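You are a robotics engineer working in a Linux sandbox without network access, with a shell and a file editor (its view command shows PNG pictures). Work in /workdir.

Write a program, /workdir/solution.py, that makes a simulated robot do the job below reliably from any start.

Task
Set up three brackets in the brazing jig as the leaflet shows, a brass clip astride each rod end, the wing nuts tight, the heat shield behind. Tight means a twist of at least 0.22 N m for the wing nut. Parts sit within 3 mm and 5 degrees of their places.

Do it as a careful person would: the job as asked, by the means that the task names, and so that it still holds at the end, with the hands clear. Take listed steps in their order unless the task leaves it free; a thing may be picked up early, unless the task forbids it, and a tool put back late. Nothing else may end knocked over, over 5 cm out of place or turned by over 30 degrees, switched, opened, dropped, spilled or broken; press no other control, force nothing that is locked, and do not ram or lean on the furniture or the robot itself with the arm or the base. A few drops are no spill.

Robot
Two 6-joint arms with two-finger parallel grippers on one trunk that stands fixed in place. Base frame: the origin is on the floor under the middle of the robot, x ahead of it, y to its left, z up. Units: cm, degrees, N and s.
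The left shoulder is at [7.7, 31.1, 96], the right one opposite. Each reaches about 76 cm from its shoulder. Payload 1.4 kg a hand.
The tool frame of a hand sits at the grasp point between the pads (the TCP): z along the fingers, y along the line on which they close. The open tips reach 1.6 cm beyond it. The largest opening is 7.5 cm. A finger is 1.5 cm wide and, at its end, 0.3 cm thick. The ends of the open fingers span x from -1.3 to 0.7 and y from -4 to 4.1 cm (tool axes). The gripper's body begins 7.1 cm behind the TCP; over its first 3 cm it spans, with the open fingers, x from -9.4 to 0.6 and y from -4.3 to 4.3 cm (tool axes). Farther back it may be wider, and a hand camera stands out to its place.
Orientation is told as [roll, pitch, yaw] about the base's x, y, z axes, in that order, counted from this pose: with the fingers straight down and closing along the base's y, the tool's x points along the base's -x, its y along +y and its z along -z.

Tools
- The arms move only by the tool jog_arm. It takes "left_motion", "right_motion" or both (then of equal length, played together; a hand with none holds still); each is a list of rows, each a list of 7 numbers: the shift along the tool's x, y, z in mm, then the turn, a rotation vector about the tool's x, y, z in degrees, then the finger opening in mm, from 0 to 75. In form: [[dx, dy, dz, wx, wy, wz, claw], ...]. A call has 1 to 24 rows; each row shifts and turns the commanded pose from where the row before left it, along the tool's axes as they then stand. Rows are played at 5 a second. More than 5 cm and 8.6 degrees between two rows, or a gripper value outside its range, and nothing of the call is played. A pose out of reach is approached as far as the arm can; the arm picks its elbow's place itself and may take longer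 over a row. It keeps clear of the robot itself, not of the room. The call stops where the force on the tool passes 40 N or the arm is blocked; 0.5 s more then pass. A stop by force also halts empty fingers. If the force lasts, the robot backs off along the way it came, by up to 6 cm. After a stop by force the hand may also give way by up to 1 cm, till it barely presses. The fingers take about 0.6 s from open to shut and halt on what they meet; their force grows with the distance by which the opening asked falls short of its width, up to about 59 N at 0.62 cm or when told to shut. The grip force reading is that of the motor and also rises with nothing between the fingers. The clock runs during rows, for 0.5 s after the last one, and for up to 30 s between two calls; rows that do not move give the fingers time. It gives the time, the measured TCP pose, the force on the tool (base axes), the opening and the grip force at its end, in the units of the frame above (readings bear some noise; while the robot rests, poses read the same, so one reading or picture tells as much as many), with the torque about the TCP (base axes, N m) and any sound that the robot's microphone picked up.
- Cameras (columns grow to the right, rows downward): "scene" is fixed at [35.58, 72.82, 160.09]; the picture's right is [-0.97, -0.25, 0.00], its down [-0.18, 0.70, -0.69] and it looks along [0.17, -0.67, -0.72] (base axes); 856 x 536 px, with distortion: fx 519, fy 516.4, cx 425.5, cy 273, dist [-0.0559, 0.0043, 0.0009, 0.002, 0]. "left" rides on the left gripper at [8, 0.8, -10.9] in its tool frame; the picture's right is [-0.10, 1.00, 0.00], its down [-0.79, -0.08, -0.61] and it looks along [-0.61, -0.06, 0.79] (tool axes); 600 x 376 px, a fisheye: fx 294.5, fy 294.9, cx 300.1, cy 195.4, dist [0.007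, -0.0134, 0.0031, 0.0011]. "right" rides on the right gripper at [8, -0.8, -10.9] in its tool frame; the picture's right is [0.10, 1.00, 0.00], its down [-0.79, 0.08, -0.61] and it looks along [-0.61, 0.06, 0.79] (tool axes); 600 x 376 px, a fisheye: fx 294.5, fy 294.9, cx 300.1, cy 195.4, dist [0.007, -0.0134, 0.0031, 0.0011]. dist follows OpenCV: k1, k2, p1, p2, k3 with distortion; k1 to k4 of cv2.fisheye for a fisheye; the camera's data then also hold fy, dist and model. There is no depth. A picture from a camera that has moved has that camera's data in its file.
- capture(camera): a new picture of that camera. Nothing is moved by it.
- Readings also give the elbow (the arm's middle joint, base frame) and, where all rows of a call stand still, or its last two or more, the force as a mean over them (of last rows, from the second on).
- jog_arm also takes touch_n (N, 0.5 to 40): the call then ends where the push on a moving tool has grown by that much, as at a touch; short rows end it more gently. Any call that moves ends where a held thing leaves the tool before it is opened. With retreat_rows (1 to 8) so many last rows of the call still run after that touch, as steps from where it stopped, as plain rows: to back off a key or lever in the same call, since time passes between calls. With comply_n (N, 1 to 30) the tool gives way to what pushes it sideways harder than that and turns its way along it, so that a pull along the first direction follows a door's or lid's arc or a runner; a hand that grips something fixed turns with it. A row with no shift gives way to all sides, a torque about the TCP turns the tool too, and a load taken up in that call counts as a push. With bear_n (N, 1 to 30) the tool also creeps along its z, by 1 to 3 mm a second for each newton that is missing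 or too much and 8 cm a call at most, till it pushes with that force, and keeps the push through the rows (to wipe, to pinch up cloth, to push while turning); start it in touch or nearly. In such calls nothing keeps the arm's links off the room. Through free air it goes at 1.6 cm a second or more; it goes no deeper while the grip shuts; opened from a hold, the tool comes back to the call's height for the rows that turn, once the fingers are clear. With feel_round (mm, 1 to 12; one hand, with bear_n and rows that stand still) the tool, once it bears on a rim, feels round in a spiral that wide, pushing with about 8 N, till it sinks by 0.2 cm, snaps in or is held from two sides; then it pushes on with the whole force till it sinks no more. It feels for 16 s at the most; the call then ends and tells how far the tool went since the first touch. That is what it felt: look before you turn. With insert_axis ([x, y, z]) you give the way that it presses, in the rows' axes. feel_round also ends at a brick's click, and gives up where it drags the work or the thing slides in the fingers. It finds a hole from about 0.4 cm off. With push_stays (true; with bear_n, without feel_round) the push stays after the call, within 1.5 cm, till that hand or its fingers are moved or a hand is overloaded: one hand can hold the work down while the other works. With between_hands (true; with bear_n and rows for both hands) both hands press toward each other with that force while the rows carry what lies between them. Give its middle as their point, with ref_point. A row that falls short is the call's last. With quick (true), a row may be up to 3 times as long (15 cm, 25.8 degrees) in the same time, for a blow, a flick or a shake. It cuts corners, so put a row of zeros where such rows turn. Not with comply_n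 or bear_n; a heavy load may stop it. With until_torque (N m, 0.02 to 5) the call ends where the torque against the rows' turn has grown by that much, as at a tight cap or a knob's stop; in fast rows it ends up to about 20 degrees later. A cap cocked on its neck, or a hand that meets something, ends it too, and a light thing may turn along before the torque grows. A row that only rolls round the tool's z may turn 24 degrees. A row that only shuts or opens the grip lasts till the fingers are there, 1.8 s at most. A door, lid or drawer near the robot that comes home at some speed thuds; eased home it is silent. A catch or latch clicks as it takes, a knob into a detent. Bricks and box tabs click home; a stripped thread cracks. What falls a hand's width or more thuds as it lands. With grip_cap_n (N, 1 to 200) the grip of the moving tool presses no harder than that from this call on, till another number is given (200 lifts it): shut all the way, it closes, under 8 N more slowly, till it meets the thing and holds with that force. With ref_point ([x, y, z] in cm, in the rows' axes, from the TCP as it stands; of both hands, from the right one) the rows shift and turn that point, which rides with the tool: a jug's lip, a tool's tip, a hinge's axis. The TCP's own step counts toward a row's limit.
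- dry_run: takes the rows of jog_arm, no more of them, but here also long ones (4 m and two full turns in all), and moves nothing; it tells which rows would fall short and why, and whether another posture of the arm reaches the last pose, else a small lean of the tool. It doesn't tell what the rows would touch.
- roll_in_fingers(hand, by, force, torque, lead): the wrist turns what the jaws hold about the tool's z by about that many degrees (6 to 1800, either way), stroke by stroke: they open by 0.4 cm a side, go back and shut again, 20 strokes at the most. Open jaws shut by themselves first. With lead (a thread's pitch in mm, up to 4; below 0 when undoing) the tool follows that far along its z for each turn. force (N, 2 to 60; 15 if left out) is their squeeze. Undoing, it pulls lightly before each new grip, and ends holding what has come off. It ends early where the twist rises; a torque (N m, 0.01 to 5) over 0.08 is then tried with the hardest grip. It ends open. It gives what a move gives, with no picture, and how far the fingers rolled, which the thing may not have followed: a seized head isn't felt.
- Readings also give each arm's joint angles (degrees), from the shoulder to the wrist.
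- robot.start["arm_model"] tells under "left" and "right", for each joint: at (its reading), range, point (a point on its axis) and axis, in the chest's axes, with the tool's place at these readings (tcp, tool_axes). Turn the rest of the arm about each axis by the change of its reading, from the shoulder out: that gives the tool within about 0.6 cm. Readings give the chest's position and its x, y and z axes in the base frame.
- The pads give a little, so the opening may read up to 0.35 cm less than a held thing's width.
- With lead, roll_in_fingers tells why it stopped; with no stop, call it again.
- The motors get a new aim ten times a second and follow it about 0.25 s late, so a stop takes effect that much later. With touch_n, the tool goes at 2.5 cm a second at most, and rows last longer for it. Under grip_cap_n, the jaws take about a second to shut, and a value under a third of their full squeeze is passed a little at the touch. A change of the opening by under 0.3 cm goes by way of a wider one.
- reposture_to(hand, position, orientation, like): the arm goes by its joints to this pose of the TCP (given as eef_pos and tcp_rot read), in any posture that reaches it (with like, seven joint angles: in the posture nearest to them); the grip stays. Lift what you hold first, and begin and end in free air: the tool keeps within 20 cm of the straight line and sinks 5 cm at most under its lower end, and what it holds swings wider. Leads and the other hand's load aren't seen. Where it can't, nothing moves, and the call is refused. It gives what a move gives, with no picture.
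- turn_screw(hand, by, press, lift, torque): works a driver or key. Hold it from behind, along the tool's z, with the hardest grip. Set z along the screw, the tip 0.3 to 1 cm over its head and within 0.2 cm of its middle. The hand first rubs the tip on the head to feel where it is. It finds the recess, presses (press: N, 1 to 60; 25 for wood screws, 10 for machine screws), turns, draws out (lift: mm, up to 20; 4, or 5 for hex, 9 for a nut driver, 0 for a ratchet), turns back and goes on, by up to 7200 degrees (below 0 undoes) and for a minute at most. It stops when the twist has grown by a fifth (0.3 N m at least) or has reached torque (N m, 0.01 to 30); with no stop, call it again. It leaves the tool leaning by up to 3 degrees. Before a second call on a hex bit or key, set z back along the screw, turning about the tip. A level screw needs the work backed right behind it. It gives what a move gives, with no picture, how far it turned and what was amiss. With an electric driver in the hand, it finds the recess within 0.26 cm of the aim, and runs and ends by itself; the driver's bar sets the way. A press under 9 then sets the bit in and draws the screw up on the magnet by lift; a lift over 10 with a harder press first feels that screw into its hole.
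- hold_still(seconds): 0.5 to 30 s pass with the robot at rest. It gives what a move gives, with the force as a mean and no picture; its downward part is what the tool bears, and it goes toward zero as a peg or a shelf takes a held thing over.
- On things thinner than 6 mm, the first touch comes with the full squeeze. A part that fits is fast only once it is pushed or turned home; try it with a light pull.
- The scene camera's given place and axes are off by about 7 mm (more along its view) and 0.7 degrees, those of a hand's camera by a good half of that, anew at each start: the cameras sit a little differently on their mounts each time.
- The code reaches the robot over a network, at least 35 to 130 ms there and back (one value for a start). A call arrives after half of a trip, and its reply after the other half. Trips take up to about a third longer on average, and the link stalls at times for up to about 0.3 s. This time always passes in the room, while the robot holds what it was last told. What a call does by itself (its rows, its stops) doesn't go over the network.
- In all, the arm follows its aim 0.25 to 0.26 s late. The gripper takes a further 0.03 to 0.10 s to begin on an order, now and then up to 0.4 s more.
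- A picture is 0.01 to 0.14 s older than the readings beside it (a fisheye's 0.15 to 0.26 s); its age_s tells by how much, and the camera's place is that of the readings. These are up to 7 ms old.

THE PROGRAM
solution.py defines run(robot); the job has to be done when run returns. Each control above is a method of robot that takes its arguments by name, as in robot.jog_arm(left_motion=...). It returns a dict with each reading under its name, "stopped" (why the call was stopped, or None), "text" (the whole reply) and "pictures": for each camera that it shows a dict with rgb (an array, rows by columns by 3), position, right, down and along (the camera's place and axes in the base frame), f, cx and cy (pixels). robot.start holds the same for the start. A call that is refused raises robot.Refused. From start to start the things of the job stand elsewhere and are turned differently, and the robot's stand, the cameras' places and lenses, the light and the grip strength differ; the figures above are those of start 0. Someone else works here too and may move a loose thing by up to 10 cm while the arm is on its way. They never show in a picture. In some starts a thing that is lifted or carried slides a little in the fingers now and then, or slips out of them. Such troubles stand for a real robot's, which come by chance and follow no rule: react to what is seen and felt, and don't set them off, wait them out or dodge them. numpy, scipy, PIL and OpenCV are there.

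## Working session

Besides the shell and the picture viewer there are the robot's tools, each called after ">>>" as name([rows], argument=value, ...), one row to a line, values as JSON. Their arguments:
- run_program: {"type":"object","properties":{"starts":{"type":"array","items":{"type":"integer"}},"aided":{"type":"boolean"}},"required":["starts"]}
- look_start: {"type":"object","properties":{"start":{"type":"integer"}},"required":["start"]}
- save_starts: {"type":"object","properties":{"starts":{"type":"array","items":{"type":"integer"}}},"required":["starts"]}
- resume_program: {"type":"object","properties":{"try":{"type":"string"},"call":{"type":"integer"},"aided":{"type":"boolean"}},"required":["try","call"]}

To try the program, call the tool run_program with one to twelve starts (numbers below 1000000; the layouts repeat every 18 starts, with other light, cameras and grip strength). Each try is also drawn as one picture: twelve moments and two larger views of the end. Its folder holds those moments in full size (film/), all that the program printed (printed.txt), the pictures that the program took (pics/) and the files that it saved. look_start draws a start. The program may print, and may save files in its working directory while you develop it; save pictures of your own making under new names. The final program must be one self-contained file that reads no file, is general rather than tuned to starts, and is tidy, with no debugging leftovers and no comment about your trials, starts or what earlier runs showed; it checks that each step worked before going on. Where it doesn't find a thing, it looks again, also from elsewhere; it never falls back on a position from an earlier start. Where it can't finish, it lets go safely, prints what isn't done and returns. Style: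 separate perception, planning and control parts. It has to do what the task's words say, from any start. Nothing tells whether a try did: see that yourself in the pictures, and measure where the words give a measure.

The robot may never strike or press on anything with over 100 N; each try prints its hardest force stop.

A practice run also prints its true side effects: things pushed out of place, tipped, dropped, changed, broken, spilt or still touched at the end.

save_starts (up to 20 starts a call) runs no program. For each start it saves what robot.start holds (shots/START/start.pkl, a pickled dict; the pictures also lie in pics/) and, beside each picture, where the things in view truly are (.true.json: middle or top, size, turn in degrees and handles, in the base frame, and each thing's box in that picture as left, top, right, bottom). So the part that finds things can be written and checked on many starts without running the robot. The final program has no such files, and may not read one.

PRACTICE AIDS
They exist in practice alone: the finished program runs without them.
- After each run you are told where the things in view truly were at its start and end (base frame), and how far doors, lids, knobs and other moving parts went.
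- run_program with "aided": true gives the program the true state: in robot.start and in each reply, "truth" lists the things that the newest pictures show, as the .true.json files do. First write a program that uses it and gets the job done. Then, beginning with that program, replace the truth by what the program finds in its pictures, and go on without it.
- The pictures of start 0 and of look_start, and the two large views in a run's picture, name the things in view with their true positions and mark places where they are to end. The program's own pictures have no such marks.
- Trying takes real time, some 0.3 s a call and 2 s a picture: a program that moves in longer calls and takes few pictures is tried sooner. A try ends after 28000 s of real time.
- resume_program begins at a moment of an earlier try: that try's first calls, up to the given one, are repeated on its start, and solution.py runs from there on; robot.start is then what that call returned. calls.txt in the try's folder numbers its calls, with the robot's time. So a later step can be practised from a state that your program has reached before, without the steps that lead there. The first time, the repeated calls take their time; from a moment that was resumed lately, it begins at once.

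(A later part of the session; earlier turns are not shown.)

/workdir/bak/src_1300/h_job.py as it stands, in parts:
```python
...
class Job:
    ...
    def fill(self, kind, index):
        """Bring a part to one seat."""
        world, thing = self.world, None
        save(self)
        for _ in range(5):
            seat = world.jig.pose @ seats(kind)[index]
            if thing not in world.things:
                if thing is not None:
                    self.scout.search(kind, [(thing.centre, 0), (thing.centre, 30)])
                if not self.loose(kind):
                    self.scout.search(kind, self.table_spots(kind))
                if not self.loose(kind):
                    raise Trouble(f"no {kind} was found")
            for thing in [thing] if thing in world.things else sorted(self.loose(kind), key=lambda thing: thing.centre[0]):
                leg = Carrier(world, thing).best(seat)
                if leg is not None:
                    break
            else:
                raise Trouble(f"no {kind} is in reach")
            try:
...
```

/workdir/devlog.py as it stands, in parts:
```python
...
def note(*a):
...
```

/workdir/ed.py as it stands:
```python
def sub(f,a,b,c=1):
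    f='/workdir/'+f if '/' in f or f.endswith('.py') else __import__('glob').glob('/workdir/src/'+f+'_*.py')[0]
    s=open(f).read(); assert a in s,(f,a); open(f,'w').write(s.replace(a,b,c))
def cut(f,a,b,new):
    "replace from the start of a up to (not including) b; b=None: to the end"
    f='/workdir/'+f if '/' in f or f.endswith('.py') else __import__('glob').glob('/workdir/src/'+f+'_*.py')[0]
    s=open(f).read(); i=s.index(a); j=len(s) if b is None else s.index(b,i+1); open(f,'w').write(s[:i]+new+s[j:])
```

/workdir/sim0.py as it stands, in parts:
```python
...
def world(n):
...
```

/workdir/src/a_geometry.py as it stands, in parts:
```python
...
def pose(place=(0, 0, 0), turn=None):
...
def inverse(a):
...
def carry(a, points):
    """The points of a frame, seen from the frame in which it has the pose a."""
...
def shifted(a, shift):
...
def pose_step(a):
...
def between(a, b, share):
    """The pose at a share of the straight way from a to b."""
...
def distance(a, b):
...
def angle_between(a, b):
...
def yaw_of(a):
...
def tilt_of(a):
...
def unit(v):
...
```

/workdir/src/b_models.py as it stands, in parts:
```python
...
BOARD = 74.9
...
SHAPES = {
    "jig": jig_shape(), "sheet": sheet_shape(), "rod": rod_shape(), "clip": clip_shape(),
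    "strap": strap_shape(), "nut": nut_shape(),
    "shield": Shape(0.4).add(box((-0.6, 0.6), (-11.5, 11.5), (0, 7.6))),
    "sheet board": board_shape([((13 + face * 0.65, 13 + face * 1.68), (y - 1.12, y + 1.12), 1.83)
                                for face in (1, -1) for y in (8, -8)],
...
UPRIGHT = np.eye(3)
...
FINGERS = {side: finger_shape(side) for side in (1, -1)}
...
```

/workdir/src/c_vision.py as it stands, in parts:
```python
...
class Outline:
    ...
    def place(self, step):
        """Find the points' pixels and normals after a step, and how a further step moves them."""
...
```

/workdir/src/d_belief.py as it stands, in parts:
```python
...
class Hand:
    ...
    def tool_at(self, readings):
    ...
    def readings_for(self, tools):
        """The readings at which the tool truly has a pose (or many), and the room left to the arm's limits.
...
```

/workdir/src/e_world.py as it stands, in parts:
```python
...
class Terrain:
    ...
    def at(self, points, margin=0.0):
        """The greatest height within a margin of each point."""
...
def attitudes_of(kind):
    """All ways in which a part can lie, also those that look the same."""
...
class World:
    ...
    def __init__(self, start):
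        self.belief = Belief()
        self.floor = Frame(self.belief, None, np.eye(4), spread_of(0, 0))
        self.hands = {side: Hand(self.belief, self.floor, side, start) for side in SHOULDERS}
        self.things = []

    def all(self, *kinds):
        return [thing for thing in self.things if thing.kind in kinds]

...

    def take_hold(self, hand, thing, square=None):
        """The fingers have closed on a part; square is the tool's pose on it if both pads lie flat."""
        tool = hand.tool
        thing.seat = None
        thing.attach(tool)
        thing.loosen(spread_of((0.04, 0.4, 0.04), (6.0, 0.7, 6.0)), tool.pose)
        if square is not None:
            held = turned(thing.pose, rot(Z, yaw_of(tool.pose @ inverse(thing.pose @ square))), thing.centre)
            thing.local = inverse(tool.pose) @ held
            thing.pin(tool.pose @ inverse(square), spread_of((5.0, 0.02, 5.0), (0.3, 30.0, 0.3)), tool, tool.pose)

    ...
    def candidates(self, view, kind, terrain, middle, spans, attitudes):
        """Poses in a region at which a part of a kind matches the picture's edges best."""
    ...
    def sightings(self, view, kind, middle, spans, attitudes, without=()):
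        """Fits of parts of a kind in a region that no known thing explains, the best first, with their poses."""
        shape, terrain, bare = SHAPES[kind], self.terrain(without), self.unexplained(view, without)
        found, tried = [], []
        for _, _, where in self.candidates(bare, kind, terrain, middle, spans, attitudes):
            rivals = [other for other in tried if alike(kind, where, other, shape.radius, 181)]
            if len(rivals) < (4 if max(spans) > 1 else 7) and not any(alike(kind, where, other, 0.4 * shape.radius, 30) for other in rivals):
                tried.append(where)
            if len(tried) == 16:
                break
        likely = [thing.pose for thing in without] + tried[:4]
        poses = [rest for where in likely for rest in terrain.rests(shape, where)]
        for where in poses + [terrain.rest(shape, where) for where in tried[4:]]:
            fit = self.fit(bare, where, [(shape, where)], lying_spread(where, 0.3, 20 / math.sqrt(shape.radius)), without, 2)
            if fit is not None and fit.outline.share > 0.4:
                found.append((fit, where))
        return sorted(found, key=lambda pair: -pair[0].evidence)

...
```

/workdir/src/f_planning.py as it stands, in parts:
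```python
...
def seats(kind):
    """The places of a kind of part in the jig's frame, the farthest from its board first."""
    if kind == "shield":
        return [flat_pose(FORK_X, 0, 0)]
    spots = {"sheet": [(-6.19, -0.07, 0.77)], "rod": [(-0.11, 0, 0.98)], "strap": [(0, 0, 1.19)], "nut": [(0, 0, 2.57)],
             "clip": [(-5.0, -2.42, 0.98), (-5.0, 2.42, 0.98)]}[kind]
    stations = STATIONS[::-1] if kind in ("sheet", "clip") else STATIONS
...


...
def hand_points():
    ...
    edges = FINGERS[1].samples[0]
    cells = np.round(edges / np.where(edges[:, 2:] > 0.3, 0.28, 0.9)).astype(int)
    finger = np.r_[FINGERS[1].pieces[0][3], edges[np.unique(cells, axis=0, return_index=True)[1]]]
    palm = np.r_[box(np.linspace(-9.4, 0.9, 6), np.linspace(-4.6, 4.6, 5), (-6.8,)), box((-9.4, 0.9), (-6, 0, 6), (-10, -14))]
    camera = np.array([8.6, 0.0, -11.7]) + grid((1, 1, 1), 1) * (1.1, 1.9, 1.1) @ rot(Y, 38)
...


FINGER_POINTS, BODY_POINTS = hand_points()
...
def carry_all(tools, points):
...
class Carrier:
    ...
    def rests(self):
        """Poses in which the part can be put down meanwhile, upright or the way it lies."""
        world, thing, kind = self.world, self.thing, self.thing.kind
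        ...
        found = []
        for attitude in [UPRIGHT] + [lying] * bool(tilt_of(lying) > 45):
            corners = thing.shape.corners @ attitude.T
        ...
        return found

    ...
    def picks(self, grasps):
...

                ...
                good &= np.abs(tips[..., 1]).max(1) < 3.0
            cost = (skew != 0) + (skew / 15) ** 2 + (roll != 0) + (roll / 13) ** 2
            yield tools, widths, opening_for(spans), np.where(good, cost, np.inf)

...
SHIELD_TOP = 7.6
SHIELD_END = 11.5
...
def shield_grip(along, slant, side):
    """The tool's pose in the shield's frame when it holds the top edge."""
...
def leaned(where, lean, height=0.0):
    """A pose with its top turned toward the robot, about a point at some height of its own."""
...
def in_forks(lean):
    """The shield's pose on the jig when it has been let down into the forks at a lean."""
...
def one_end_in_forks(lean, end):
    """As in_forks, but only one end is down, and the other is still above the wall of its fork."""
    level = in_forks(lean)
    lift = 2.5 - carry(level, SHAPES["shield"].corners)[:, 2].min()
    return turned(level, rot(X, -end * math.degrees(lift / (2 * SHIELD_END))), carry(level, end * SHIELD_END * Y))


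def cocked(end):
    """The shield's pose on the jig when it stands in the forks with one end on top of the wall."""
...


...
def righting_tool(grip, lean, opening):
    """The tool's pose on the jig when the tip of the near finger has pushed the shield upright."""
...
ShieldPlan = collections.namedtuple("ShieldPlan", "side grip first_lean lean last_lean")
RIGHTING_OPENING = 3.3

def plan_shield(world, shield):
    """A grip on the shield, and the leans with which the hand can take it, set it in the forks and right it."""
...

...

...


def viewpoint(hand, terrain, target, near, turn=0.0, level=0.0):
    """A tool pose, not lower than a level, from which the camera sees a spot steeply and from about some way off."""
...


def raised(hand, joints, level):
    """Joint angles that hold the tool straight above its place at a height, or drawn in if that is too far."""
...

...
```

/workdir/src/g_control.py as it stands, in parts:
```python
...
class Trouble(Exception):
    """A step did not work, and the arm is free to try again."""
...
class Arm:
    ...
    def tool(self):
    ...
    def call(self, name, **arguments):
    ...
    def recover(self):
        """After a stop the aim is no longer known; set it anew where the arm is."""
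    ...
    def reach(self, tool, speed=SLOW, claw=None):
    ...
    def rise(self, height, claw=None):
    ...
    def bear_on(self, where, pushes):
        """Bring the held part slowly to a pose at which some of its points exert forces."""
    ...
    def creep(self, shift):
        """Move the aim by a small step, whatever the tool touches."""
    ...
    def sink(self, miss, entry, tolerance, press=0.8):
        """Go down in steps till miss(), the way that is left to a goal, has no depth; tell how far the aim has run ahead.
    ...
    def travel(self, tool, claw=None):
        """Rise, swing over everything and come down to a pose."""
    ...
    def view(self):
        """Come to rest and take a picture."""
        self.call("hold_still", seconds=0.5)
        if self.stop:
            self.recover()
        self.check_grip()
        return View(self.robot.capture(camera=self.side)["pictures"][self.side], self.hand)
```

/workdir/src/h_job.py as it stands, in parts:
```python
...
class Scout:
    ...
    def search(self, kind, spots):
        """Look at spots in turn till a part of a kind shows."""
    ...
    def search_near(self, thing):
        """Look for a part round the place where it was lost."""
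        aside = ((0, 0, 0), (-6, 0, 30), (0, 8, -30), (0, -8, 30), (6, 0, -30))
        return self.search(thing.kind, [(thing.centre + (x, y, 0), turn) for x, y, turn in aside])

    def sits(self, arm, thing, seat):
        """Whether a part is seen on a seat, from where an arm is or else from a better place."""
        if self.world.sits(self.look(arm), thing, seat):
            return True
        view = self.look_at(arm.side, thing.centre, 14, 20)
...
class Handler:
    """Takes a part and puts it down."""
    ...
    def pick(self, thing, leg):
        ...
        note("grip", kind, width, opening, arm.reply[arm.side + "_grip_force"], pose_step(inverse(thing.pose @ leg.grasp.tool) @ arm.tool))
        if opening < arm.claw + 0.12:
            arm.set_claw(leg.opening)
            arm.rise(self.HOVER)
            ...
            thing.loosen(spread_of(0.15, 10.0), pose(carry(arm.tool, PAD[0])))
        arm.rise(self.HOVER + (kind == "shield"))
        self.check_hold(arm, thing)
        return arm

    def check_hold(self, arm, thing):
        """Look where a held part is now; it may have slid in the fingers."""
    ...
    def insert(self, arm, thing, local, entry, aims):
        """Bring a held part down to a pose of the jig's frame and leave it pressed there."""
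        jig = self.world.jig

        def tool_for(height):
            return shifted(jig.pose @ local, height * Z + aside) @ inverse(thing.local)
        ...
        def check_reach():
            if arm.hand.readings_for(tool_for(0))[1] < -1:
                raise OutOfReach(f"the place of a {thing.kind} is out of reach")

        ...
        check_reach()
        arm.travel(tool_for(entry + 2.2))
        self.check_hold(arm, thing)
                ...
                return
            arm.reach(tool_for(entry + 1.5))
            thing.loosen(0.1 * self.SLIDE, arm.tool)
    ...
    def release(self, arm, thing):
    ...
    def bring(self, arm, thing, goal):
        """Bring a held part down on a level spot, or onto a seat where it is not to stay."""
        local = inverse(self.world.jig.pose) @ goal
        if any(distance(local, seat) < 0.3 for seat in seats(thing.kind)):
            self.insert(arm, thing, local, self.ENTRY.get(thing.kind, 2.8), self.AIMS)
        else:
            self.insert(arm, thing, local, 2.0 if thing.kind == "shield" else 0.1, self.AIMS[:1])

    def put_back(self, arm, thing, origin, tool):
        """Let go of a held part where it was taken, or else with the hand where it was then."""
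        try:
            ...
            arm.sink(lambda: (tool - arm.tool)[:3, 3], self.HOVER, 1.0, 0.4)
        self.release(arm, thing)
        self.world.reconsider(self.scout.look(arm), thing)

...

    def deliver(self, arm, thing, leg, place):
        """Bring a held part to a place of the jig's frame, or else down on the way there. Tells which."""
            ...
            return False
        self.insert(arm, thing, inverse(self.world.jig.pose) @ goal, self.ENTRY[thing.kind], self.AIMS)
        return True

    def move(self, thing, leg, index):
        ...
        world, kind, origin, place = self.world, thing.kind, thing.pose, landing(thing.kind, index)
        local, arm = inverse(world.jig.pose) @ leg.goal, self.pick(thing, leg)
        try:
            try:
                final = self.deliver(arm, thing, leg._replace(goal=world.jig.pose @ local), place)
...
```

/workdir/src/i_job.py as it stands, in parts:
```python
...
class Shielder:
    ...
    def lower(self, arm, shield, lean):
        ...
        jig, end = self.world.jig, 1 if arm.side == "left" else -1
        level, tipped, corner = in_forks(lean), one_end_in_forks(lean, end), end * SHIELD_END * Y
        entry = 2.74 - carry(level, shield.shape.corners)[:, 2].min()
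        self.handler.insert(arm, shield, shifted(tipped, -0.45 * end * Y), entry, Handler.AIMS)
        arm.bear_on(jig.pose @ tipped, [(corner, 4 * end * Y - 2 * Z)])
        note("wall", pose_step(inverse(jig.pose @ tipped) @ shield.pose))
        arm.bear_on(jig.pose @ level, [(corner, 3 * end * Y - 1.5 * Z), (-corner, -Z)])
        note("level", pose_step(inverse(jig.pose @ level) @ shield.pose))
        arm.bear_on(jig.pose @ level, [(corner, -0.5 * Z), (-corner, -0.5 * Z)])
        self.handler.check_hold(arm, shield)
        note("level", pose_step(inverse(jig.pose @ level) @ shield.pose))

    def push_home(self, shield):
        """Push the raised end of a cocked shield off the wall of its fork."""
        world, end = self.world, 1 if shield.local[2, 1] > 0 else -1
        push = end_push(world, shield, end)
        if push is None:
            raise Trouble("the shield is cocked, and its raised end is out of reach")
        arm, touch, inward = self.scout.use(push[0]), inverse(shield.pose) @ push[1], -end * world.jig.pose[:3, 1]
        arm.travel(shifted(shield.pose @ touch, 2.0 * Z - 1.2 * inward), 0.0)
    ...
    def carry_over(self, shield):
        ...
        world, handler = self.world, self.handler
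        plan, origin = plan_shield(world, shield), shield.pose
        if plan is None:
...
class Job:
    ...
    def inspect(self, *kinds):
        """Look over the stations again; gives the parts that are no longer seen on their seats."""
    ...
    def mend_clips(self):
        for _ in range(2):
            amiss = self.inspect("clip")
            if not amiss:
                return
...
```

```bash
cd /workdir && cat t56.py t61.py sim0.py st.py; ls runs | tail -30
```

```text
from sim0 import *
def setoff(W,side,off):
    h=W.hands[side];h.joints.offsets=np.array([0,.4,.3,off,0,0.]);q=Hand.UPRIGHT
    h.base.local=pose(SHOULDERS[side]+tool_pose(q)[:3,3]-tool_pose(q+h.joints.offsets)[:3,3]);h.joints.move_to(h.joints.readings)
for n in map(int,sys.argv[1].split(',')):
  for off in map(float,sys.argv[2].split(',')):
    W=world(n);t0=time.time();out=[]
    for s in W.hands: setoff(W,s,off)
    B=W.all('sheet board')[0]
    def draw(a):
        sh=board_shift(W,B,a);g=board_grip(W,B,sh)
        if g is None and abs(sh[0])>1.2: return 'NOGRIP'
        W.slide(B,pose(sh),B.pose);return '%.0f'%sh[0]
    for kind in('sheet','rod','clip','strap','nut'):
        txt=kind+':'
        for i,seat in enumerate(seats(kind)):
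            seat=W.jig.pose@landing(kind,i);s=''
            for k in range(4):
                m=next_leg(W,kind,seat)
                if m is None: s+='X';break
                th,leg=m
                s+='%s'%(leg.side[0])+('%.0f'%leg.cost if k==0 else '')
                th.attach(W.floor);th.local=leg.goal
                if distance(leg.goal,seat)<.1: th.seat=i;break
            if kind=='nut' and m:
                sw=best_sweep(W,th,carry(W.jig.pose@seats('nut')[i],np.zeros(3)));s+='(%s)'%(sw and '%s%d'%(sw.side[0],sw.first-sw.last))
            txt+=' '+s
            if kind=='sheet' and i==0: txt+='[%s]'%draw(3.1)
        out.append(txt)
    d=draw(16);p=plan_shield(W,W.all('shield')[0])
    print(n,off,JIG[n][:2].round(0),' | '.join(out),'| shield',d,p and (p.side,p[2:]),'%.0fs'%(time.time()-t0),flush=True)
from cases import *
ims=[]
for run,calls in (('204',(582,591,597,758,767)),('200',(526,532)),('201',(572,575)),('208',(590,599,646))):
    for i,name,W,view,args in cases('039_start'+run,('reconsider',),None,calls):
        t=time.time();th=args[0];ok=W.reconsider(view,th);print(run,i,ok,th.centre,round(tilt_of(th.pose)),th.merits[-1],NOTES,round(time.time()-t,1))
        ims.append(zoom(view,W,th.centre,[th.body],70 if th.kind=='strap' else 30,300,'%s %d'%(run,i),[th]))
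mont(ims,'v/a.png',4)
for run in '208','200','203','204':
  for i,name,W,view,args in cases('039_start'+run,('discover',),('clip',)):
    if i>600: break
    t=time.time();print(run,i,[(np.round(x.centre,1).tolist(),round(x.merit,2)) for x in W.discover(view,*args)],round(time.time()-t,1))
from dev import *
globals().update(load('a-f'))
JIG=pickle.load(open('jigs.pkl','rb'));JIG[6]=np.array([55,5.5,81.2])
K={'sheet offcut':'sheet','brass clip':'clip','heat shield':'shield','bent rod':'rod','clamp strap':'strap'}
def world(n):
    st,tr=shot(n);W=World(st);S=spread_of(.01,.01)
    rods=[x for x in tr if x['name']=='bent rod'];JIG[n]=np.r_[np.array(rods[1]['centre'][:2])+(-7,33),81.2]
    W.add('jig',pose(JIG[n]),S)
    sh=[x for x in tr if x['name']=='heat shield'][0];B=flat_pose(*sh['centre'][:2],BOARD,sh['yaw']+90)@pose((-13,0,0));W.add('sheet board',B,S)
    rods=[x for x in tr if x['name']=='bent rod'];R=flat_pose(*rods[1]['centre'][:2],BOARD,rods[1]['yaw']+92)@pose((-7.4,0,0));W.add('rod board',R,S)
    for t in tr:
        k=K.get(t['name'])
        if k in(None,'clip'): continue
        p=flat_pose(*t['centre'][:2],t['foot_top_z'][0],t['yaw']+90)
        if k=='strap' and t['tilt']:
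            if t['tilt']==90: p=p@pose((-.69,0,1),rot(Y,90))
            else: p=W.terrain().rest(SHAPES[k],shifted(p,Z))
        W.add(k,p,S)
    for x in(-11,-3.5,4):
        for y in(-4.2,-9): W.add('clip',B@flat_pose(x,y,0,x*.9+7),S)
    for y,a in((7.5,0),(0,20),(-7.5,40)): W.add('nut',R@flat_pose(-12.5,y,0,a+90),S)
    return W
if __name__=='__main__':
  for n in map(int,sys.argv[1:]):
    W=world(n);t0=time.time();out=[]
    for kind in('sheet','rod','clip','strap','nut'):
        txt=kind+':'
        for i,seat in enumerate(seats(kind)):
            seat=W.jig.pose@seat
            free=[t for t in W.all(kind) if t.seat is None]
            if not free: break
            for th in sorted(free,key=lambda t:t.centre[0]):
              s=''
              for k in range(4):
                c=Carrier(W,th);leg=c.plan(seat,False)
                if leg is None or leg.cost>12: leg=c.plan(seat,True)
                if leg is None: s+='X';break
                g=inverse(th.pose)@leg.tool;skew=angle_between(g,leg.grasp.tool)
                s+='%s%.0f'%(leg.side[0],180-tilt_of(leg.tool))+('s%.0f'%skew if skew>1 else '')+('/%.0f'%leg.cost if k==0 else '')
                th.local=leg.goal
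                if distance(leg.goal,seat)<.1: th.seat=i;break
              txt+=' '+s
              if th.seat is not None: break
        out.append(txt)
    print(n,JIG[n][:2],' | '.join(out),'%.0fs'%(time.time()-t0),flush=True)
from cases import *
import types
G.update(load("a-i"));G["note"]=G["rot"].__globals__["note"]=lambda *a:NOTES.append(a);globals().update({k:v for k,v in G.items() if k[0]!='_'})
def state(run,call):
    class U(pickle.Unpickler):
        def persistent_load(s,p): return G['SHAPES'][p[1]] if p[0]=='shape' else None if p[0]=='robot' else G[p[1]]
    return U(io.BytesIO(pickle.load(open('/workdir/runs/'+run+'/states.pkl','rb'))[call])).load()
023_start8
024_start8
025_start10
026_start16
027_start10
028_start10
028_start8
029_start101
029_start120
030_start12
030_start3
031_start13
031_start3
033_start4
033_start7
034_start7
035_start7
036_start7
037_start3
037_start6
038_start198
038_start199
039_start200
039_start201
039_start203
039_start204
039_start206
039_start207
039_start208
039_start209
```

```bash
cd /workdir && cat notes.py; for r in 200 201 203 204 206 207 208 209; do echo == $r; python3 notes.py 039_start$r '^(wall|level|right|push)' | tr '|' '\n' | cut -c1-150; done; python3 notes.py 039_start206 '.' 919 975 | cut -c1-3500
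```

```text
from dev import *
import re
d,L,N=runlog(sys.argv[1]);pat=sys.argv[2] if len(sys.argv)>2 else '.';lo,hi=(map(int,sys.argv[3:5])) if len(sys.argv)>4 else (0,1e9)
def f(x):
    if isinstance(x,np.ndarray): return '['+' '.join('%.2f'%v for v in x.ravel())+']'
    return '%.2f'%x if isinstance(x,(float,np.floating)) else str(x)
rows=[(i,' '.join(map(f,a))) for i,a in N]+[(i,'STOP '+str(l[2]['stopped'])) for i,l in enumerate(L) if l[2].get('stopped')]
for i,s in sorted(rows,key=lambda r:r[0]):
    if re.search(pat,s) and lo<=i<=hi: print(i,re.sub(r'(?<![0-9])0\.','.',s).replace('-.00','0').replace(' .00',' 0'),end=' | ')
print()
== 200
985 wall [.35 .21 .01 -.93 .28 .73] 
 986 level [.24 .28 -.08 -.79 .75 .26] 
 989 level [.13 -.06 .23 .10 -.23 -.17] 
 
== 201
1132 wall [.39 .12 .17 -1.76 .12 .02] 
 1133 level [.28 .05 .22 -2.05 .11 .14] 
 1136 level [.07 -.52 .53 -1.90 -.24 -.39] 
 1137 right [7.59 3.65 6.99] 
 1138 right [8.07 3.88 6.61] 
 1139 right [8.51 4.02 6.10] 
 
== 203
1454 wall [.44 .53 -.24 -.82 -.19 .72] 
 1455 level [.13 .30 -.30 -.99 .16 .34] 
 1458 level [.15 -.33 -.03 -.56 .47 -.20] 
 1459 right [6.18 -.33 5.82] 
 1460 right [7.33 -.14 5.93] 
 1461 right [8.55 .08 6.12] 
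 
== 204
1161 wall [.33 .49 -.02 -.94 -.31 .53] 
 1162 level [.25 .35 -.07 -1.15 .19 .37] 
 1165 level [.03 -.15 -.01 -1.10 -.81 -.06] 
 1166 right [7.07 .05 6.39] 
 1167 right [7.90 .06 6.34] 
 1168 right [8.44 .14 5.81] 
 
== 206
952 wall [.16 .34 .98 -1.31 1.51 1.33] 
 953 level [.36 .27 .87 -1.02 1.15 1.62] 
 956 level [-.02 -.02 1.12 -.82 .39 .83] 
 957 right [7.44 -.37 8.53] 
 958 right [8.43 -.27 7.48] 
 959 right [9.12 -.26 6.79] 
 
== 207
937 wall [.40 .29 .13 -1.26 .30 .60] 
 938 level [.31 .25 .05 -1.25 .51 .42] 
 941 level [.16 -.17 .40 -.52 -.26 -.09] 
 942 right [7.73 3.86 7.01] 
 943 right [8.04 4.01 6.10] 
 944 right [8.58 3.95 6.06] 
 
== 208
1047 wall [.48 .62 -.05 -1.56 .44 1.24] 
 1048 level [.26 .33 -.29 -1.38 .44 .68] 
 1051 level [.24 -.35 .18 -1.37 -.19 .13] 
 1052 right [6.13 -.13 6.19] 
 1053 right [7.50 -.10 6.21] 
 1054 right [8.64 .09 6.04] 
 
== 209
988 wall [.50 .59 -.12 -.78 -.01 1.09] 
 989 level [.32 .42 -.14 -1.10 -.06 .55] 
 992 level [.10 -.03 .18 -.66 -.36 -.18] 
 993 right [6.69 .01 6.65] 
 994 right [7.26 -.01 6.37] 
 995 right [8.37 .03 5.90] 
 
919 fix sheet board .84 .86 | 919 recognise .92 [.19 .02 .04 -.17 .07 -.12] | 919 shield seen False [13.16 .03 .05 -.18 .10 -.11] | 919 shield left [.00 .12 7.58] (2, 20, 28) | 922 fix sheet board .67 .83 | 925 fix sheet board .50 .82 | 926 sink [-.04 .07 1.64] .09 | 927 sink [-.06 -.01 .95] .19 | 928 sink [.08 .07 .24] .18 | 929 sink [.13 0 .04] .25 | 930 grip shield 1.20 1.15 49.70 [.02 -.15 .04 1.40 .80 .27] | 933 fix sheet board .48 .91 | 933 held shield .84 [-3.86 -.09 6.54 -109.79 109.08 -29.88] | 933 saved 933 | 937 fix jig .18 .30 | 937 held shield .87 [-3.90 -.13 6.55 -109.56 108.89 -29.74] | 940 fix jig .02 .14 | 940 held shield .95 [-3.97 -.15 6.53 -109.30 108.38 -30.08] | 940 miss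 [1.71 -1.37 7.66] [-4.02 -6.48 .95] | 943 fix jig .42 .51 | 943 held shield .92 [-4.10 -.15 6.54 -108.79 107.96 -30.81] | 943 miss [-.40 -.08 2.28] [.60 .25 -.06] | 944 sink [-.34 .16 1.49] -.09 | 945 sink [-.08 .05 1.53] -.05 | 946 sink [-.15 .04 .80] -.14 | 947 sink [-.17 .10 .58] .34 | 948 sink [-.22 .14 .50] .56 | 949 sink [-.20 .10 .46] .82 | 951 fix jig .58 .54 | 951 held shield .93 [-4.19 -.15 6.55 -108.40 107.60 -31.39] | 951 down [-.22 .22 .54 1.66 1.22 -.16] | 952 wall [.16 .34 .98 -1.31 1.51 1.33] | 953 level [.36 .27 .87 -1.02 1.15 1.62] | 956 fix jig .64 .72 | 956 held shield .97 [-4.22 -.17 6.54 -108.25 107.36 -31.47] | 956 level [-.02 -.02 1.12 -.82 .39 .83] | 957 right [7.44 -.37 8.53] | 958 right [8.43 -.27 7.48] | 959 right [9.12 -.26 6.79] | 960 recover stopped in row 5 (left hand): the held thing left the tool;  | 960 STOP stopped in row 5 (left hand): the held thing left the tool; the commanded pose is now the measured one | 961 saved 961 | 965 fix jig .75 .78 | 965 recognise .23 [.01 .18 -.03 .28 -.11 .22] | 965 recognise .23 [-.01 .24 -.10 -2.64 .42 .89] | 965 recognise .23 [-.05 .17 .06 -1.18 .91 -1.45] | 968 fix jig .83 .84 | 968 recognise .33 [.01 -.15 0 -.14 .33 .06] | 968 recognise .30 [.07 -.88 .01 1.24 .39 -.28] | 968 recognise .10 [.00 .88 .18 -2.85 .21 1.62] | 971 fix sheet board .69 .71 | 971 recognise .01 [.35 .98 .24 -.52 2.53 .69] | 974 fix sheet board .68 .69 | 974 recognise .10 [.03 .05 -.01 -.17 -.24 -.13] | 974 saved 974 | 
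```

```bash
cd /workdir && cat t55.py; python3 t55.py 039_start206 933 945
```

```text
from t51 import *
d='runs/'+sys.argv[1];lo,hi=int(sys.argv[2]),int(sys.argv[3])
log,notes=pickle.load(open(d+'/log.pkl','rb'))
T={t[0]:t for t in track(d)}
np.set_printoptions(precision=1)
s="right"
for i in range(lo,hi):
    n,k,r=log[i]
    if n=='capture': continue
    s='left' if 'left_motion' in k or k.get('hand')=='left' else 'right' if n!='hold_still' else s
    extra=[l for l in r['text'].split('\n') if not l.startswith(('left_','right_','clock','chest')) and 'joints allow' not in l]
    print(i,n[:4],len(k.get(s+'_motion',[])),np.array(r[s+'_eef_pos']),*( (T[i][3],T[i][2]-T[i][3]) if i in T else ()),r[s+'_gripper_width'],r[s+'_moment'][2],str(extra)[:200])
934 jog_ 24 [57.8 -4.6 93.2] [ -24.2   67.8   23.1   64.8  -23.5 -115.3] [ 0.1  3.4 -8.1  2.3 -0.2 -0.4] 1.15 -0.11 ['stops so far: 2, the hardest at 40 N']
935 jog_ 1 [57.9 -4.7 92.7] [ -24.3   68.6   22.6   64.5  -23.5 -115.4] [ 0.1  3.7 -7.6  2.9 -0.3 -0.3] 1.15 -0.1 ['stops so far: 2, the hardest at 40 N']
936 hold 0 [57.8 -4.6 92.4] 1.15 -0.06 ['stops so far: 2, the hardest at 40 N']
938 jog_ 4 [58.1 -5.5 92.9] [ -24.9   61.4   38.4   51.4  -23.7 -115.8] [ 0.   1.2 -0.7 -0.4 -0.9 -0.5] 1.18 0.15 ['stops so far: 2, the hardest at 40 N']
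939 hold 0 [58.9 -6.  96.2] 1.15 0.98 ['stops so far: 2, the hardest at 40 N']
941 jog_ 10 [57.7 -5.3 91.9] [ -24.7   62.9   37.    53.5  -24.4 -115.7] [ 0.1  0.   0.4 -0.5  0.2  0.5] 1.15 0.02 ['stops so far: 2, the hardest at 40 N']
942 hold 0 [57.6 -5.3 91.8] 1.15 0.03 ['stops so far: 2, the hardest at 40 N']
944 jog_ 3 [57.7 -5.1 91.1] [ -24.5   63.8   36.7   53.9  -24.3 -115.5] [ 0.   0.   0.5 -1.5 -0.   0.4] 1.15 0.03 ['stops so far: 2, the hardest at 40 N']
```

```bash
cd /workdir && cp -r src bak/src_2225 && cat > e.py <<'EOF'
from ed import *
# clips do not lie on ribs
sub('e','''        for _, _, where in self.candidates(bare, kind, terrain, middle, spans, attitudes):
            rivals''','''        for _, _, where in self.candidates(bare, kind, terrain, middle, spans, attitudes):
            if kind == "clip" and self.is_perched(carry(where, shape.middle)):
                continue
            rivals''')
sub('e','''    def take_hold(self''','''    def is_perched(self, point):
        """Whether a point is higher than what lies flat on a board, and yet not over the jig."""
        return point[2] > BOARD + 0.9 and (np.abs(carry(inverse(self.jig.pose), point)[:2]) > (11.1, 17.5)).any()

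    def take_hold(self''')
sub('e','''        self.things = []

    def all''','''        self.things = []
        self.failed_picks = []

    def all''')
# upside down
sub('f','''        for attitude in [UPRIGHT] + [lying] * bool(tilt_of(lying) > 45):''','''        sideways = [attitude for attitude in attitudes_of(kind) if 45 < tilt_of(attitude) < 135 < tilt_of(lying)]
        for attitude in [UPRIGHT, *sideways] + [lying] * bool(tilt_of(lying) > 45):''')
sub('f','''upright or the way it lies."""''','''upright, the way it lies, or half way between."""''')
sub('f','''            cost = (skew != 0) + (skew / 15) ** 2 + (roll != 0) + (roll / 13) ** 2
''','''            cost = np.full(len(tools), (skew != 0) + (skew / 15) ** 2 + (roll != 0) + (roll / 13) ** 2)
            for failed in self.world.failed_picks:
                cost += 2.0 * (np.abs(tools - failed)[:, :3] < (0.2, 0.2, 0.2, 0.8)).all((1, 2))
''')
sub('h','''        local, arm = inverse(world.jig.pose) @ leg.goal, self.pick(thing, leg)
        try:
            try:''','''        local = inverse(world.jig.pose) @ leg.goal
        arm = self.pick(thing, leg)
        try:
            try:''')
sub('h','''        if opening < arm.claw + 0.12:
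            arm.set_claw''','''        world.failed_picks.append(arm.tool)
        if opening < arm.claw + 0.12:
            arm.set_claw''')
sub('h','''        arm.rise(self.HOVER + (kind == "shield"))
        self.check_hold(arm, thing)
''','''        arm.rise(self.HOVER + (kind == "shield"))
        self.check_hold(arm, thing)
        world.failed_picks.pop()
''')
sub('h','''        """Look for a part round the place where it was lost."""
        aside = ((0, 0, 0), (-6, 0, 30), (0, 8, -30), (0, -8, 30), (6, 0, -30))
        return self.search(thing.kind, [(thing.centre + (x, y, 0), turn) for x, y, turn in aside])
''','''        """Look for a part round the place where it was lost."""
        aside = ((0, 0, 0), (-6, 0, 30), (0, 8, -30), (0, -8, 30), (6, 0, -30))
        known = self.world.all(thing.kind)
        self.search(thing.kind, [(thing.centre + (x, y, 0), turn) for x, y, turn in aside])
        for found in self.world.all(thing.kind):
            if found not in known:
                found.failures = thing.failures
''')
# finger hull
sub('f','''    finger = np.r_[FINGERS[1].pieces[0][3], edges[np.unique(cells, axis=0, return_index=True)[1]]]
''','''    back = np.linspace([(-0.79, 0.06, 1.6), (-0.79, 0.3, 1.6)], [(-9.4, 0.06, -7.1), (-9.4, 3.0, -7.1)], 9)[1:]
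    finger = np.r_[FINGERS[1].pieces[0][3], edges[np.unique(cells, axis=0, return_index=True)[1]], *back]
''')
# ringing
sub('g','''        self.call("hold_still", seconds=0.5)
        if self.stop:
            self.recover()
''','''        for _ in range(5):
            before = self.tool
            self.call("hold_still", seconds=0.5)
            if self.stop:
                self.recover()
            if distance(before, self.tool) < 0.25:
                break
''')
sub('f','''def raised(hand''','''def above(hand, tool, height):
    """A tool pose some way above another, drawn in as far as keeps the elbow bent: a straight arm sways."""
    inward = unit((hand.base.pose[:3, 3] - tool[:3, 3]) * (1, 1, 0))
    tools = [shifted(tool, height * (Z + draw * inward)) for draw in np.arange(0, 1.6, 0.25)]
    return next((tool for tool in tools if hand.readings_for(tool)[0][2] > 35), tools[-1])


def raised(hand''')
sub('h','arm.travel(tool_for(entry + 2.2))','arm.travel(above(arm.hand, tool_for(entry + 0.7), 1.5))')
sub('h','arm.reach(tool_for(entry + 1.5))','arm.reach(above(arm.hand, tool_for(entry + 0.9), 0.6))')
sub('h','''            if arm.hand.readings_for(tool_for(0))[1] < -1:
''','''            body = carry(tool_for(0), BODY_POINTS)
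            if arm.hand.readings_for(tool_for(0))[1] < -1 or (body[:, 2] < terrain.at(body) - 0.3).any():
''')
sub('h','''        jig = self.world.jig

        def tool_for(height):''','''        jig, terrain = self.world.jig, self.world.terrain()

        def tool_for(height):''')
cut('h','''        """Let go of a held part where it was taken''','''        self.release(arm, thing)
        self.world.reconsider''','''        """Let go of a held part where it was taken; if it has turned in the fingers, with the hand as it was then."""
        down, planned = False, origin @ inverse(thing.local)
        if distance(planned, tool) < 2.0 and angle_between(planned, tool) < 12 or thing.kind == "shield":
            with contextlib.suppress(Trouble):
                self.bring(arm, thing, origin)
                down = True
        if not arm.held:
            return
        if not down:
            arm.travel(shifted(tool, (self.HOVER + 1) * Z))
            arm.sink(lambda: (tool - arm.tool)[:3, 3], self.HOVER, 1.0, 0.4)
''')
# clip
sub('f','[(-5.0, -2.42, 0.98), (-5.0, 2.42, 0.98)]','[(-4.98, -2.42, 0.98), (-4.98, 2.42, 0.98)]')
sub('h','''        self.insert(arm, thing, inverse(self.world.jig.pose) @ goal, self.ENTRY[thing.kind], self.AIMS)
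        return True
''','''        local = inverse(self.world.jig.pose) @ goal
        if thing.kind == "clip":
            self.set_clip(arm, thing, local)
        else:
            self.insert(arm, thing, local, self.ENTRY[thing.kind], self.AIMS)
        return True
''')
sub('h','''    def deliver(self''','''    def set_clip(self, arm, clip, local):
        """Put a clip on its rod and slide it along to its place.

        A clip that stands on its sheet, but is seen above it, is farther from the camera than it seems.
        """
        self.insert(arm, clip, shifted(local, -0.07 * X), self.ENTRY["clip"], self.AIMS)
        for _ in range(3):
            ahead, _, height = (clip.pose - self.world.jig.pose @ local)[:3, 3]
            ahead += 1.5 * np.clip(height, -0.05, 0.18)
            note("slide", ahead, height)
            if abs(ahead) < 0.12:
                break
            arm.creep(-ahead * X)
            self.check_hold(arm, clip)

    def deliver(self''')
# shield
sub('f','''def cocked(end):''','''def fork_entry(lean):
    """How far above its rest in the forks the shield first meets them."""
    return 2.74 - carry(in_forks(lean), SHAPES["shield"].corners)[:, 2].min()


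def cocked(end):''')
sub('f','''    lift = 2.5 - carry(level, SHAPES["shield"].corners)[:, 2].min()
''','''    lift = fork_entry(lean) - 0.24
''')
cut('f','def plan_shield','def viewpoint','''def plan_shield(world, shield, room):
    """A grip on the shield, and the leans with which the hand can take it, set it in the forks and right it."""
    jig, terrain, found = world.jig.pose, world.terrain([shield]), []

    def least_lean(hand, leans, tool_at, rise_at=lambda lean: 2.0):
        tools = np.array([[tool_at(lean), shifted(tool_at(lean), rise_at(lean) * Z)] for lean in leans])
        body = carry_all(tools[:, 0], BODY_POINTS)
        good = (hand.readings_for(tools)[1].min(1) > room) & ((body[..., 2] - terrain.at(body, 1.2)).min(1) > 0.4)
        return leans[good.argmax()] if good.any() else np.inf

    grips = itertools.product((0, 4, -4, 8, -8), range(-30, 31, 15), (1, -1))
    for (side, hand), (along, slant, flip) in itertools.product(world.hands.items(), grips):
        grip = shield_grip(along, slant, flip)
        first = least_lean(hand, range(0, 9, 2), lambda lean: leaned(shield.pose, lean, SHIELD_TOP - 1) @ grip)
        lean = least_lean(hand, [0, 2, 4, *range(12, 49, 2)], lambda lean: jig @ in_forks(lean) @ grip,
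                          lambda lean: 1.5 * fork_entry(lean) + 0.7)
        last = least_lean(hand, range(min(lean, 48), 61, 2),
                          lambda lean: jig @ righting_tool(grip, lean, RIGHTING_OPENING))
        cost = lean + 15 * (lean > 4) + last / 2 + 4 * max(first - 4, first / 4) + 1.2 * abs(along) + abs(slant) / 10
        found.append((cost, ShieldPlan(side, grip, first, lean, last)))
    cost, plan = min(found, key=lambda pair: pair[0])
    return plan if np.isfinite(cost) else None


''')
sub('i','plan, origin = plan_shield(world, shield), shield.pose','plan, origin = plan_shield(world, shield, 2.5) or plan_shield(world, shield, 0.5), shield.pose')
cut('i','''        level, tipped, corner''','    def push_home','''        level, tipped, corner = in_forks(lean), one_end_in_forks(lean, end), end * SHIELD_END * Y
        entry = fork_entry(lean)
        for attempt in range(3):
            self.handler.insert(arm, shield, shifted(tipped, -0.45 * end * Y), entry, Handler.AIMS[attempt:])
            arm.bear_on(jig.pose @ tipped, [(corner, 4 * end * Y - 2 * Z)])
            note("wall", pose_step(inverse(jig.pose @ tipped) @ shield.pose))
            arm.bear_on(jig.pose @ level, [(corner, 3 * end * Y - 1.5 * Z), (-corner, -Z)])
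            note("level", pose_step(inverse(jig.pose @ level) @ shield.pose))
            arm.bear_on(jig.pose @ level, [(corner, -0.5 * Z), (-corner, -0.5 * Z)])
            self.handler.check_hold(arm, shield)
            note("level", pose_step(inverse(jig.pose @ level) @ shield.pose))
            ahead, _, height = (shield.pose - jig.pose @ level)[:3, 3]
            if abs(ahead) < 0.6 and height < 0.5 * entry + 0.1:
                return
            arm.reach(above(arm.hand, shifted(arm.tool, (entry - height + 0.5) * Z), 0.6))
        raise Trouble("the shield would not go into the forks")

''')
sub('i','''            amiss = self.inspect("clip")
''','''            amiss = [thing for thing in self.inspect("clip", "strap") if thing.kind == "clip"]
''')
EOF
python3 e.py && sed -i 's/plan_shield(W,W.all(.shield.)\[0\])/plan_shield(W,W.all("shield")[0],2.5)/' t56.py && (python3 t56.py 4,7,5,8,10,2 0 ; python3 t61.py | tail -22)
```

```text
4 0.0 [ 55. -10.] sheet: l13r[-2] l8 l7 | rod: r7 r7 r7 | clip: r9 r9 l9 l9 l9 l8 | strap: r6 r6 r17 | nut: r7(l120) r7(r135) r7(r140) | shield -13 ('left', (0, 24, 30)) 28s
7 0.0 [55. -4.] sheet: l9[-5] l7 l7 | rod: r7 r7 r7 | clip: l15r l9 l9 l9 l8 l8 | strap: r6 r6 r13 | nut: r7(l130) r7(r125) r7(r140) | shield -13 ('left', (0, 24, 32)) 27s
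5 0.0 [62. -5.] sheet: l17r[-7] l10 l9 | rod: r9 r7 r7 | clip: l15r l15r l9 l9 l9 l9 | strap: r7 r6 r13r | nut: r14l(l105) r7(r105) r7(r115) | shield -7 ('left', (6, 44, 54)) 33s
8 0.0 [50. -6.] sheet: l8[0] l6 l6 | rod: r7 r7 r7 | clip: r9 l9 l9 l8 l8 l8 | strap: r6 r6 r7 | nut: r7(l140) r7(r140) r7(r140) | shield -8 ('left', (0, 12, 16)) 17s
10 0.0 [60. -6.] sheet: l14r[-10] l10 l8 | rod: r8 r7 r7 | clip: r11 l15r l9 l9 l9 l9 | strap: l6 r6 r6 | nut: r14l(l105) r7(r105) r7(r125) | shield -8 ('left', (2, 42, 52)) 27s
2 0.0 [44. -4.] sheet: l7[0] l6 l6 | rod: r7 r7 r7 | clip: r9 l9 l8 l8 l8 l8 | strap: r6 r6 r7 | nut: r7(l140) r7(r140) r7(r140) | shield -4 ('left', (0, 0, 0)) 18s
208 584 [([49.3, 24.0, 75.3], 0.71), ([49.5, 19.1, 75.3], 0.67)] 2.0
208 584 [([49.4, 19.1, 75.4], 0.64), ([53.1, 18.0, 75.4], 0.6), ([49.3, 24.0, 75.4], 0.62)] 7.9
208 587 [([49.5, 19.1, 75.3], 0.65)] 2.1
208 593 [] 2.0
208 593 [] 7.9
208 596 [([49.6, 19.1, 75.3], 0.74)] 2.1
200 33 [([47.0, 25.2, 75.3], 0.67), ([47.1, 20.3, 75.3], 0.63)] 2.2
200 36 [([39.5, 25.0, 75.3], 0.84), ([39.5, 20.2, 75.3], 0.8)] 2.1
200 39 [([31.9, 20.0, 75.3], 0.84), ([31.9, 24.9, 75.3], 0.82)] 2.3
203 33 [([63.9, 26.7, 75.3], 0.72), ([63.9, 21.9, 75.3], 0.63)] 2.0
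203 36 [] 2.0
203 39 [([48.8, 26.5, 75.3], 0.63)] 2.0
204 33 [([59.3, 34.4, 75.3], 0.84), ([59.6, 29.6, 75.3], 0.86)] 1.9
204 36 [([51.8, 34.1, 75.3], 0.66), ([52.1, 29.4, 75.3], 0.63)] 2.1
204 39 [([44.4, 28.9, 75.3], 0.72), ([44.2, 33.9, 75.3], 0.67), ([51.9, 29.4, 75.3], 0.64)] 2.1
204 449 [([50.3, 29.1, 75.3], 0.68)] 2.1
204 449 [([50.2, 29.2, 75.4], 0.61)] 8.5
204 452 [] 2.1
204 452 [] 8.6
204 455 [] 1.8
204 455 [] 7.6
204 458 [([50.3, 29.1, 75.3], 0.86)] 2.0
```

```bash
cd /workdir && cat > t62.py <<'EOF'
from sim0 import *
for n in range(18):
    W=world(n);J=W.jig.pose[:3,3];R=W.all('rod board')[0]
    print(n,J[:2].round(1),'board',(R.pose[:2,3]-J[:2]).round(1),round(yaw_of(R.pose)),[((t.centre-J*(1,1,0)).round(1).tolist(),round(yaw_of(t.pose)),round(tilt_of(t.pose))) for t in W.all('strap')])
EOF
python3 t62.py; for r in 033_start4 033_start7 034_start7 035_start7 036_start7 037_start3; do echo == $r; python3 notes.py $r '^(leg|trouble|grip|rolled|STOP)' | cut -c1-900; done
```

```text
0 [62.1 -4.4] board [ -0.4 -33.3] 2 [([-4.9, -27.5, 75.6], 10, 0), ([-4.1, -40.2, 75.6], -158, 0), ([-13.5, -49.1, 74.7], -121, 0)]
1 [55.5  4.4] board [ -0.4 -33. ] 0 [([-15.8, -5.9, 74.7], 31, 0), ([-14.3, -48.4, 74.7], -109, 0), ([0.7, -50.1, 74.7], -174, 0)]
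2 [44.3 -4.3] board [ -0.4 -33. ] 0 [([-17.6, -31.0, 74.7], -1, 0), ([-14.1, -48.5, 74.7], 57, 0), ([20.2, -27.6, 74.7], 36, 0)]
3 [50.5 -5.6] board [ -0.4 -33. ] 0 [([0.5, -51.0, 74.7], -109, 0), ([17.4, -13.2, 74.7], 84, 0), ([-6.7, -44.6, 75.2], 180, 7)]
4 [ 55.3 -10. ] board [ -0.4 -32.9] -1 [([15.4, -15.9, 74.7], 176, 0), ([-5.2, -32.8, 75.6], 86, 0), ([-4.7, -37.7, 75.6], -113, 0)]
5 [61.6 -4.9] board [ -0.4 -32.9] -1 [([-15.4, -50.6, 74.7], -160, 0), ([-2.4, -51.6, 74.7], 90, 0), ([-7.4, -32.2, 75.6], -151, 0)]
6 [57.5  5.6] board [ -0.4 -33.1] 1 [([-9.3, -25.7, 75.6], -171, 0), ([-17.8, -22.6, 75.1], -173, 31), ([-8.1, -50.4, 74.7], 17, 0)]
7 [54.9 -4.4] board [ -0.4 -33.3] 2 [([15.6, -16.8, 74.7], -98, 0), ([-11.0, -51.1, 74.7], -44, 0), ([-3.4, -38.8, 75.6], -37, 0)]
8 [49.7 -6.1] board [ -0.4 -32.5] -4 [([-4.4, -42.3, 75.6], -147, 0), ([-12.9, -2.5, 74.7], 18, 0), ([-6.6, -49.7, 74.7], -68, 0)]
9 [49.8 -4.7] board [ -0.4 -33.4] 3 [([-13.1, -50.2, 74.7], 65, 0), ([-5.4, -30.7, 75.6], 2, 0), ([17.6, -27.5, 75.0], -3, 90)]
10 [60.5 -5.6] board [ -0.4 -33. ] 0 [([-17.5, -13.5, 74.7], 132, 0), ([-12.2, -47.6, 75.1], 127, 30), ([-3.7, -37.3, 75.6], -142, 0)]
11 [57.4  0.9] board [ -0.4 -33.3] 2 [([-3.4, -30.0, 75.6], -31, 0), ([-15.6, -49.8, 74.7], 112, 0), ([-4.1, -51.5, 74.7], -112, 0)]
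12 [56.5  0.5] board [ -0.4 -32.9] -1 [([-15.8, -14.0, 74.7], 17, 0), ([-6.6, -49.6, 74.7], -113, 0), ([-17.3, -32.5, 75.1], -1, 31)]
13 [55.5  4.4] board [ -0.4 -33. ] 0 [([15.8, -16.1, 74.7], 147, 0), ([-4.6, -48.1, 75.1], 10, 8), ([-18.7, -45.3, 74.7], -170, 0)]
14 [58.8 -6.2] board [ -0.4 -32.9] -1 [([-14.7, -7.8, 74.7], -48, 0), ([-12.6, -16.2, 74.7], -165, 0), ([-6.8, -27.9, 75.6], -69, 0)]
15 [ 60.5 -10.6] board [ -0.4 -33. ] 0 [([-12.3, -47.0, 74.7], 84, 0), ([-6.5, -40.1, 75.6], -131, 0), ([-15.0, -14.3, 74.7], -61, 0)]
16 [62.  -4.1] board [ -0.4 -33.1] 1 [([-17.8, -4.6, 74.7], 13, 0), ([16.6, -8.8, 74.7], 63, 0), ([-15.8, -50.5, 74.7], 41, 0)]
17 [55.5  9.4] board [ -0.4 -33. ] 0 [([-14.2, -18.5, 74.7], 82, 0), ([-4.7, -20.9, 75.4], -115, 3), ([-4.8, -46.3, 75.2], 154, 9)]
== 033_start4
39 leg rod 0 right 7.06 [62.23 -51.56 76.22] 29.26 5.44 | 51 grip rod 5.44 5.33 33.40 [-.06 -.03 .20 -.20 -.17 .13] | 71 leg rod 1 right 6.74 [62.30 -43.27 76.20] 23.61 5.44 | 81 grip rod 5.44 5.35 33.00 [.05 -.02 .17 -.42 .01 -.09] | 99 leg rod 2 right 6.74 [62.32 -34.98 76.19] 24.07 5.44 | 109 grip rod 5.44 5.35 32.00 [-.02 -.01 .20 -.32 -.30 -.25] | 134 leg strap 2 right 6.33 [49.86 -43.01 75.58] 25.70 6.38 | 145 grip strap 6.38 6.38 34.00 [.04 .03 .18 -.30 -.53 .42] | 167 leg sheet 0 left 12.94 [43.16 30.98 75.90] 24.87 4.82 | 179 grip sheet 4.82 4.72 32.80 [-.01 -.01 .06 -.37 .18 .43] | 271 trouble a sheet would not go in | 271 leg sheet 0 left 12.94 [43.14 31.06 75.98] 24.70 4.82 | 280 grip sheet 4.82 4.72 33.90 [.14 -.01 .05 -.07 .30 -.23] | 374 trouble a sheet would not go in | 374 leg sheet 0 left 12.95 [51.24 30.56 75.90] 25.22 4.82 | 385 grip sheet 4.82 4.72 32.10 [.05 -.01 .1
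== 033_start7
39 leg rod 0 right 7.26 [61.63 -29.53 76.19] 39.12 5.44 | 50 grip rod 5.44 5.37 26.40 [.09 0 .12 -.14 .20 -.25] | 69 leg rod 1 right 6.74 [62.02 -37.71 76.19] 23.72 5.44 | 80 grip rod 5.44 5.37 25.90 [.03 .02 .11 -.35 .10 -.15] | 99 leg rod 2 right 6.82 [62.16 -45.87 76.23] 29.12 5.44 | 110 grip rod 5.44 5.37 26.00 [.03 -.05 .02 -.19 .01 -.13] | 135 leg strap 2 right 6.33 [51.31 -43.40 75.59] 25.69 6.38 | 145 grip strap 6.38 6.36 31.70 [-.08 -.09 .15 .10 -.63 .34] | 166 leg sheet 0 left 9.94 [45.74 35.30 75.90] 45.01 4.82 | 177 grip sheet 4.82 4.70 26.00 [.07 .02 .04 -7.34 -.30 -6.65] | 229 trouble the sheet has shifted too far in the fingers | 229 leg sheet 0 left 9.82 [45.74 35.32 75.96] 44.02 4.82 | 238 grip sheet 4.82 4.70 26.20 [.04 -.17 .02 -7.15 -.07 -7.12] | 311 trouble the sheet has shifted too far in the fingers | 311 leg sheet 0 left 10.65 [53.74 35.49 75.91] 40.21 4.82 | 320 
== 034_start7

== 035_start7
0 leg strap 2 right 19.48 [70.36 -21.40 74.68] 51.89 2.00 | 11 grip strap 2.00 1.63 1.00 [-1.29 -.62 -.10 -34.87 3.75 7.00] | 13 trouble the fingers missed a strap | 19 leg strap 2 right 6.33 [43.60 -55.82 74.70] 26.55 6.38 | 29 grip strap 6.38 6.36 32.70 [-.08 -.01 .04 .60 -.62 .37] | 
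== 036_start7
0 leg strap 2 right 19.48 [70.36 -21.40 74.68] 51.89 2.00 | 12 rolled [-.56 .04 -.19] | 13 grip strap 2.00 1.63 1.30 [-1.27 -.61 .04 -34.96 3.65 6.95] | 15 trouble the fingers missed a strap | 21 leg strap 2 right 6.33 [43.96 -55.75 74.70] 26.69 6.38 | 31 grip strap 6.38 6.36 31.50 [-.09 .19 .16 .37 -.61 .02] | 
== 037_start3
39 leg sheet 0 left 8.35 [38.25 34.02 75.92] 45.02 4.82 | 48 grip sheet 4.82 4.76 27.60 [.12 0 .05 -7.83 -.03 -7.14] | 99 grip shield 1.20 1.17 42.40 [-.05 .35 .27 4.76 -.01 2.26] | 
```

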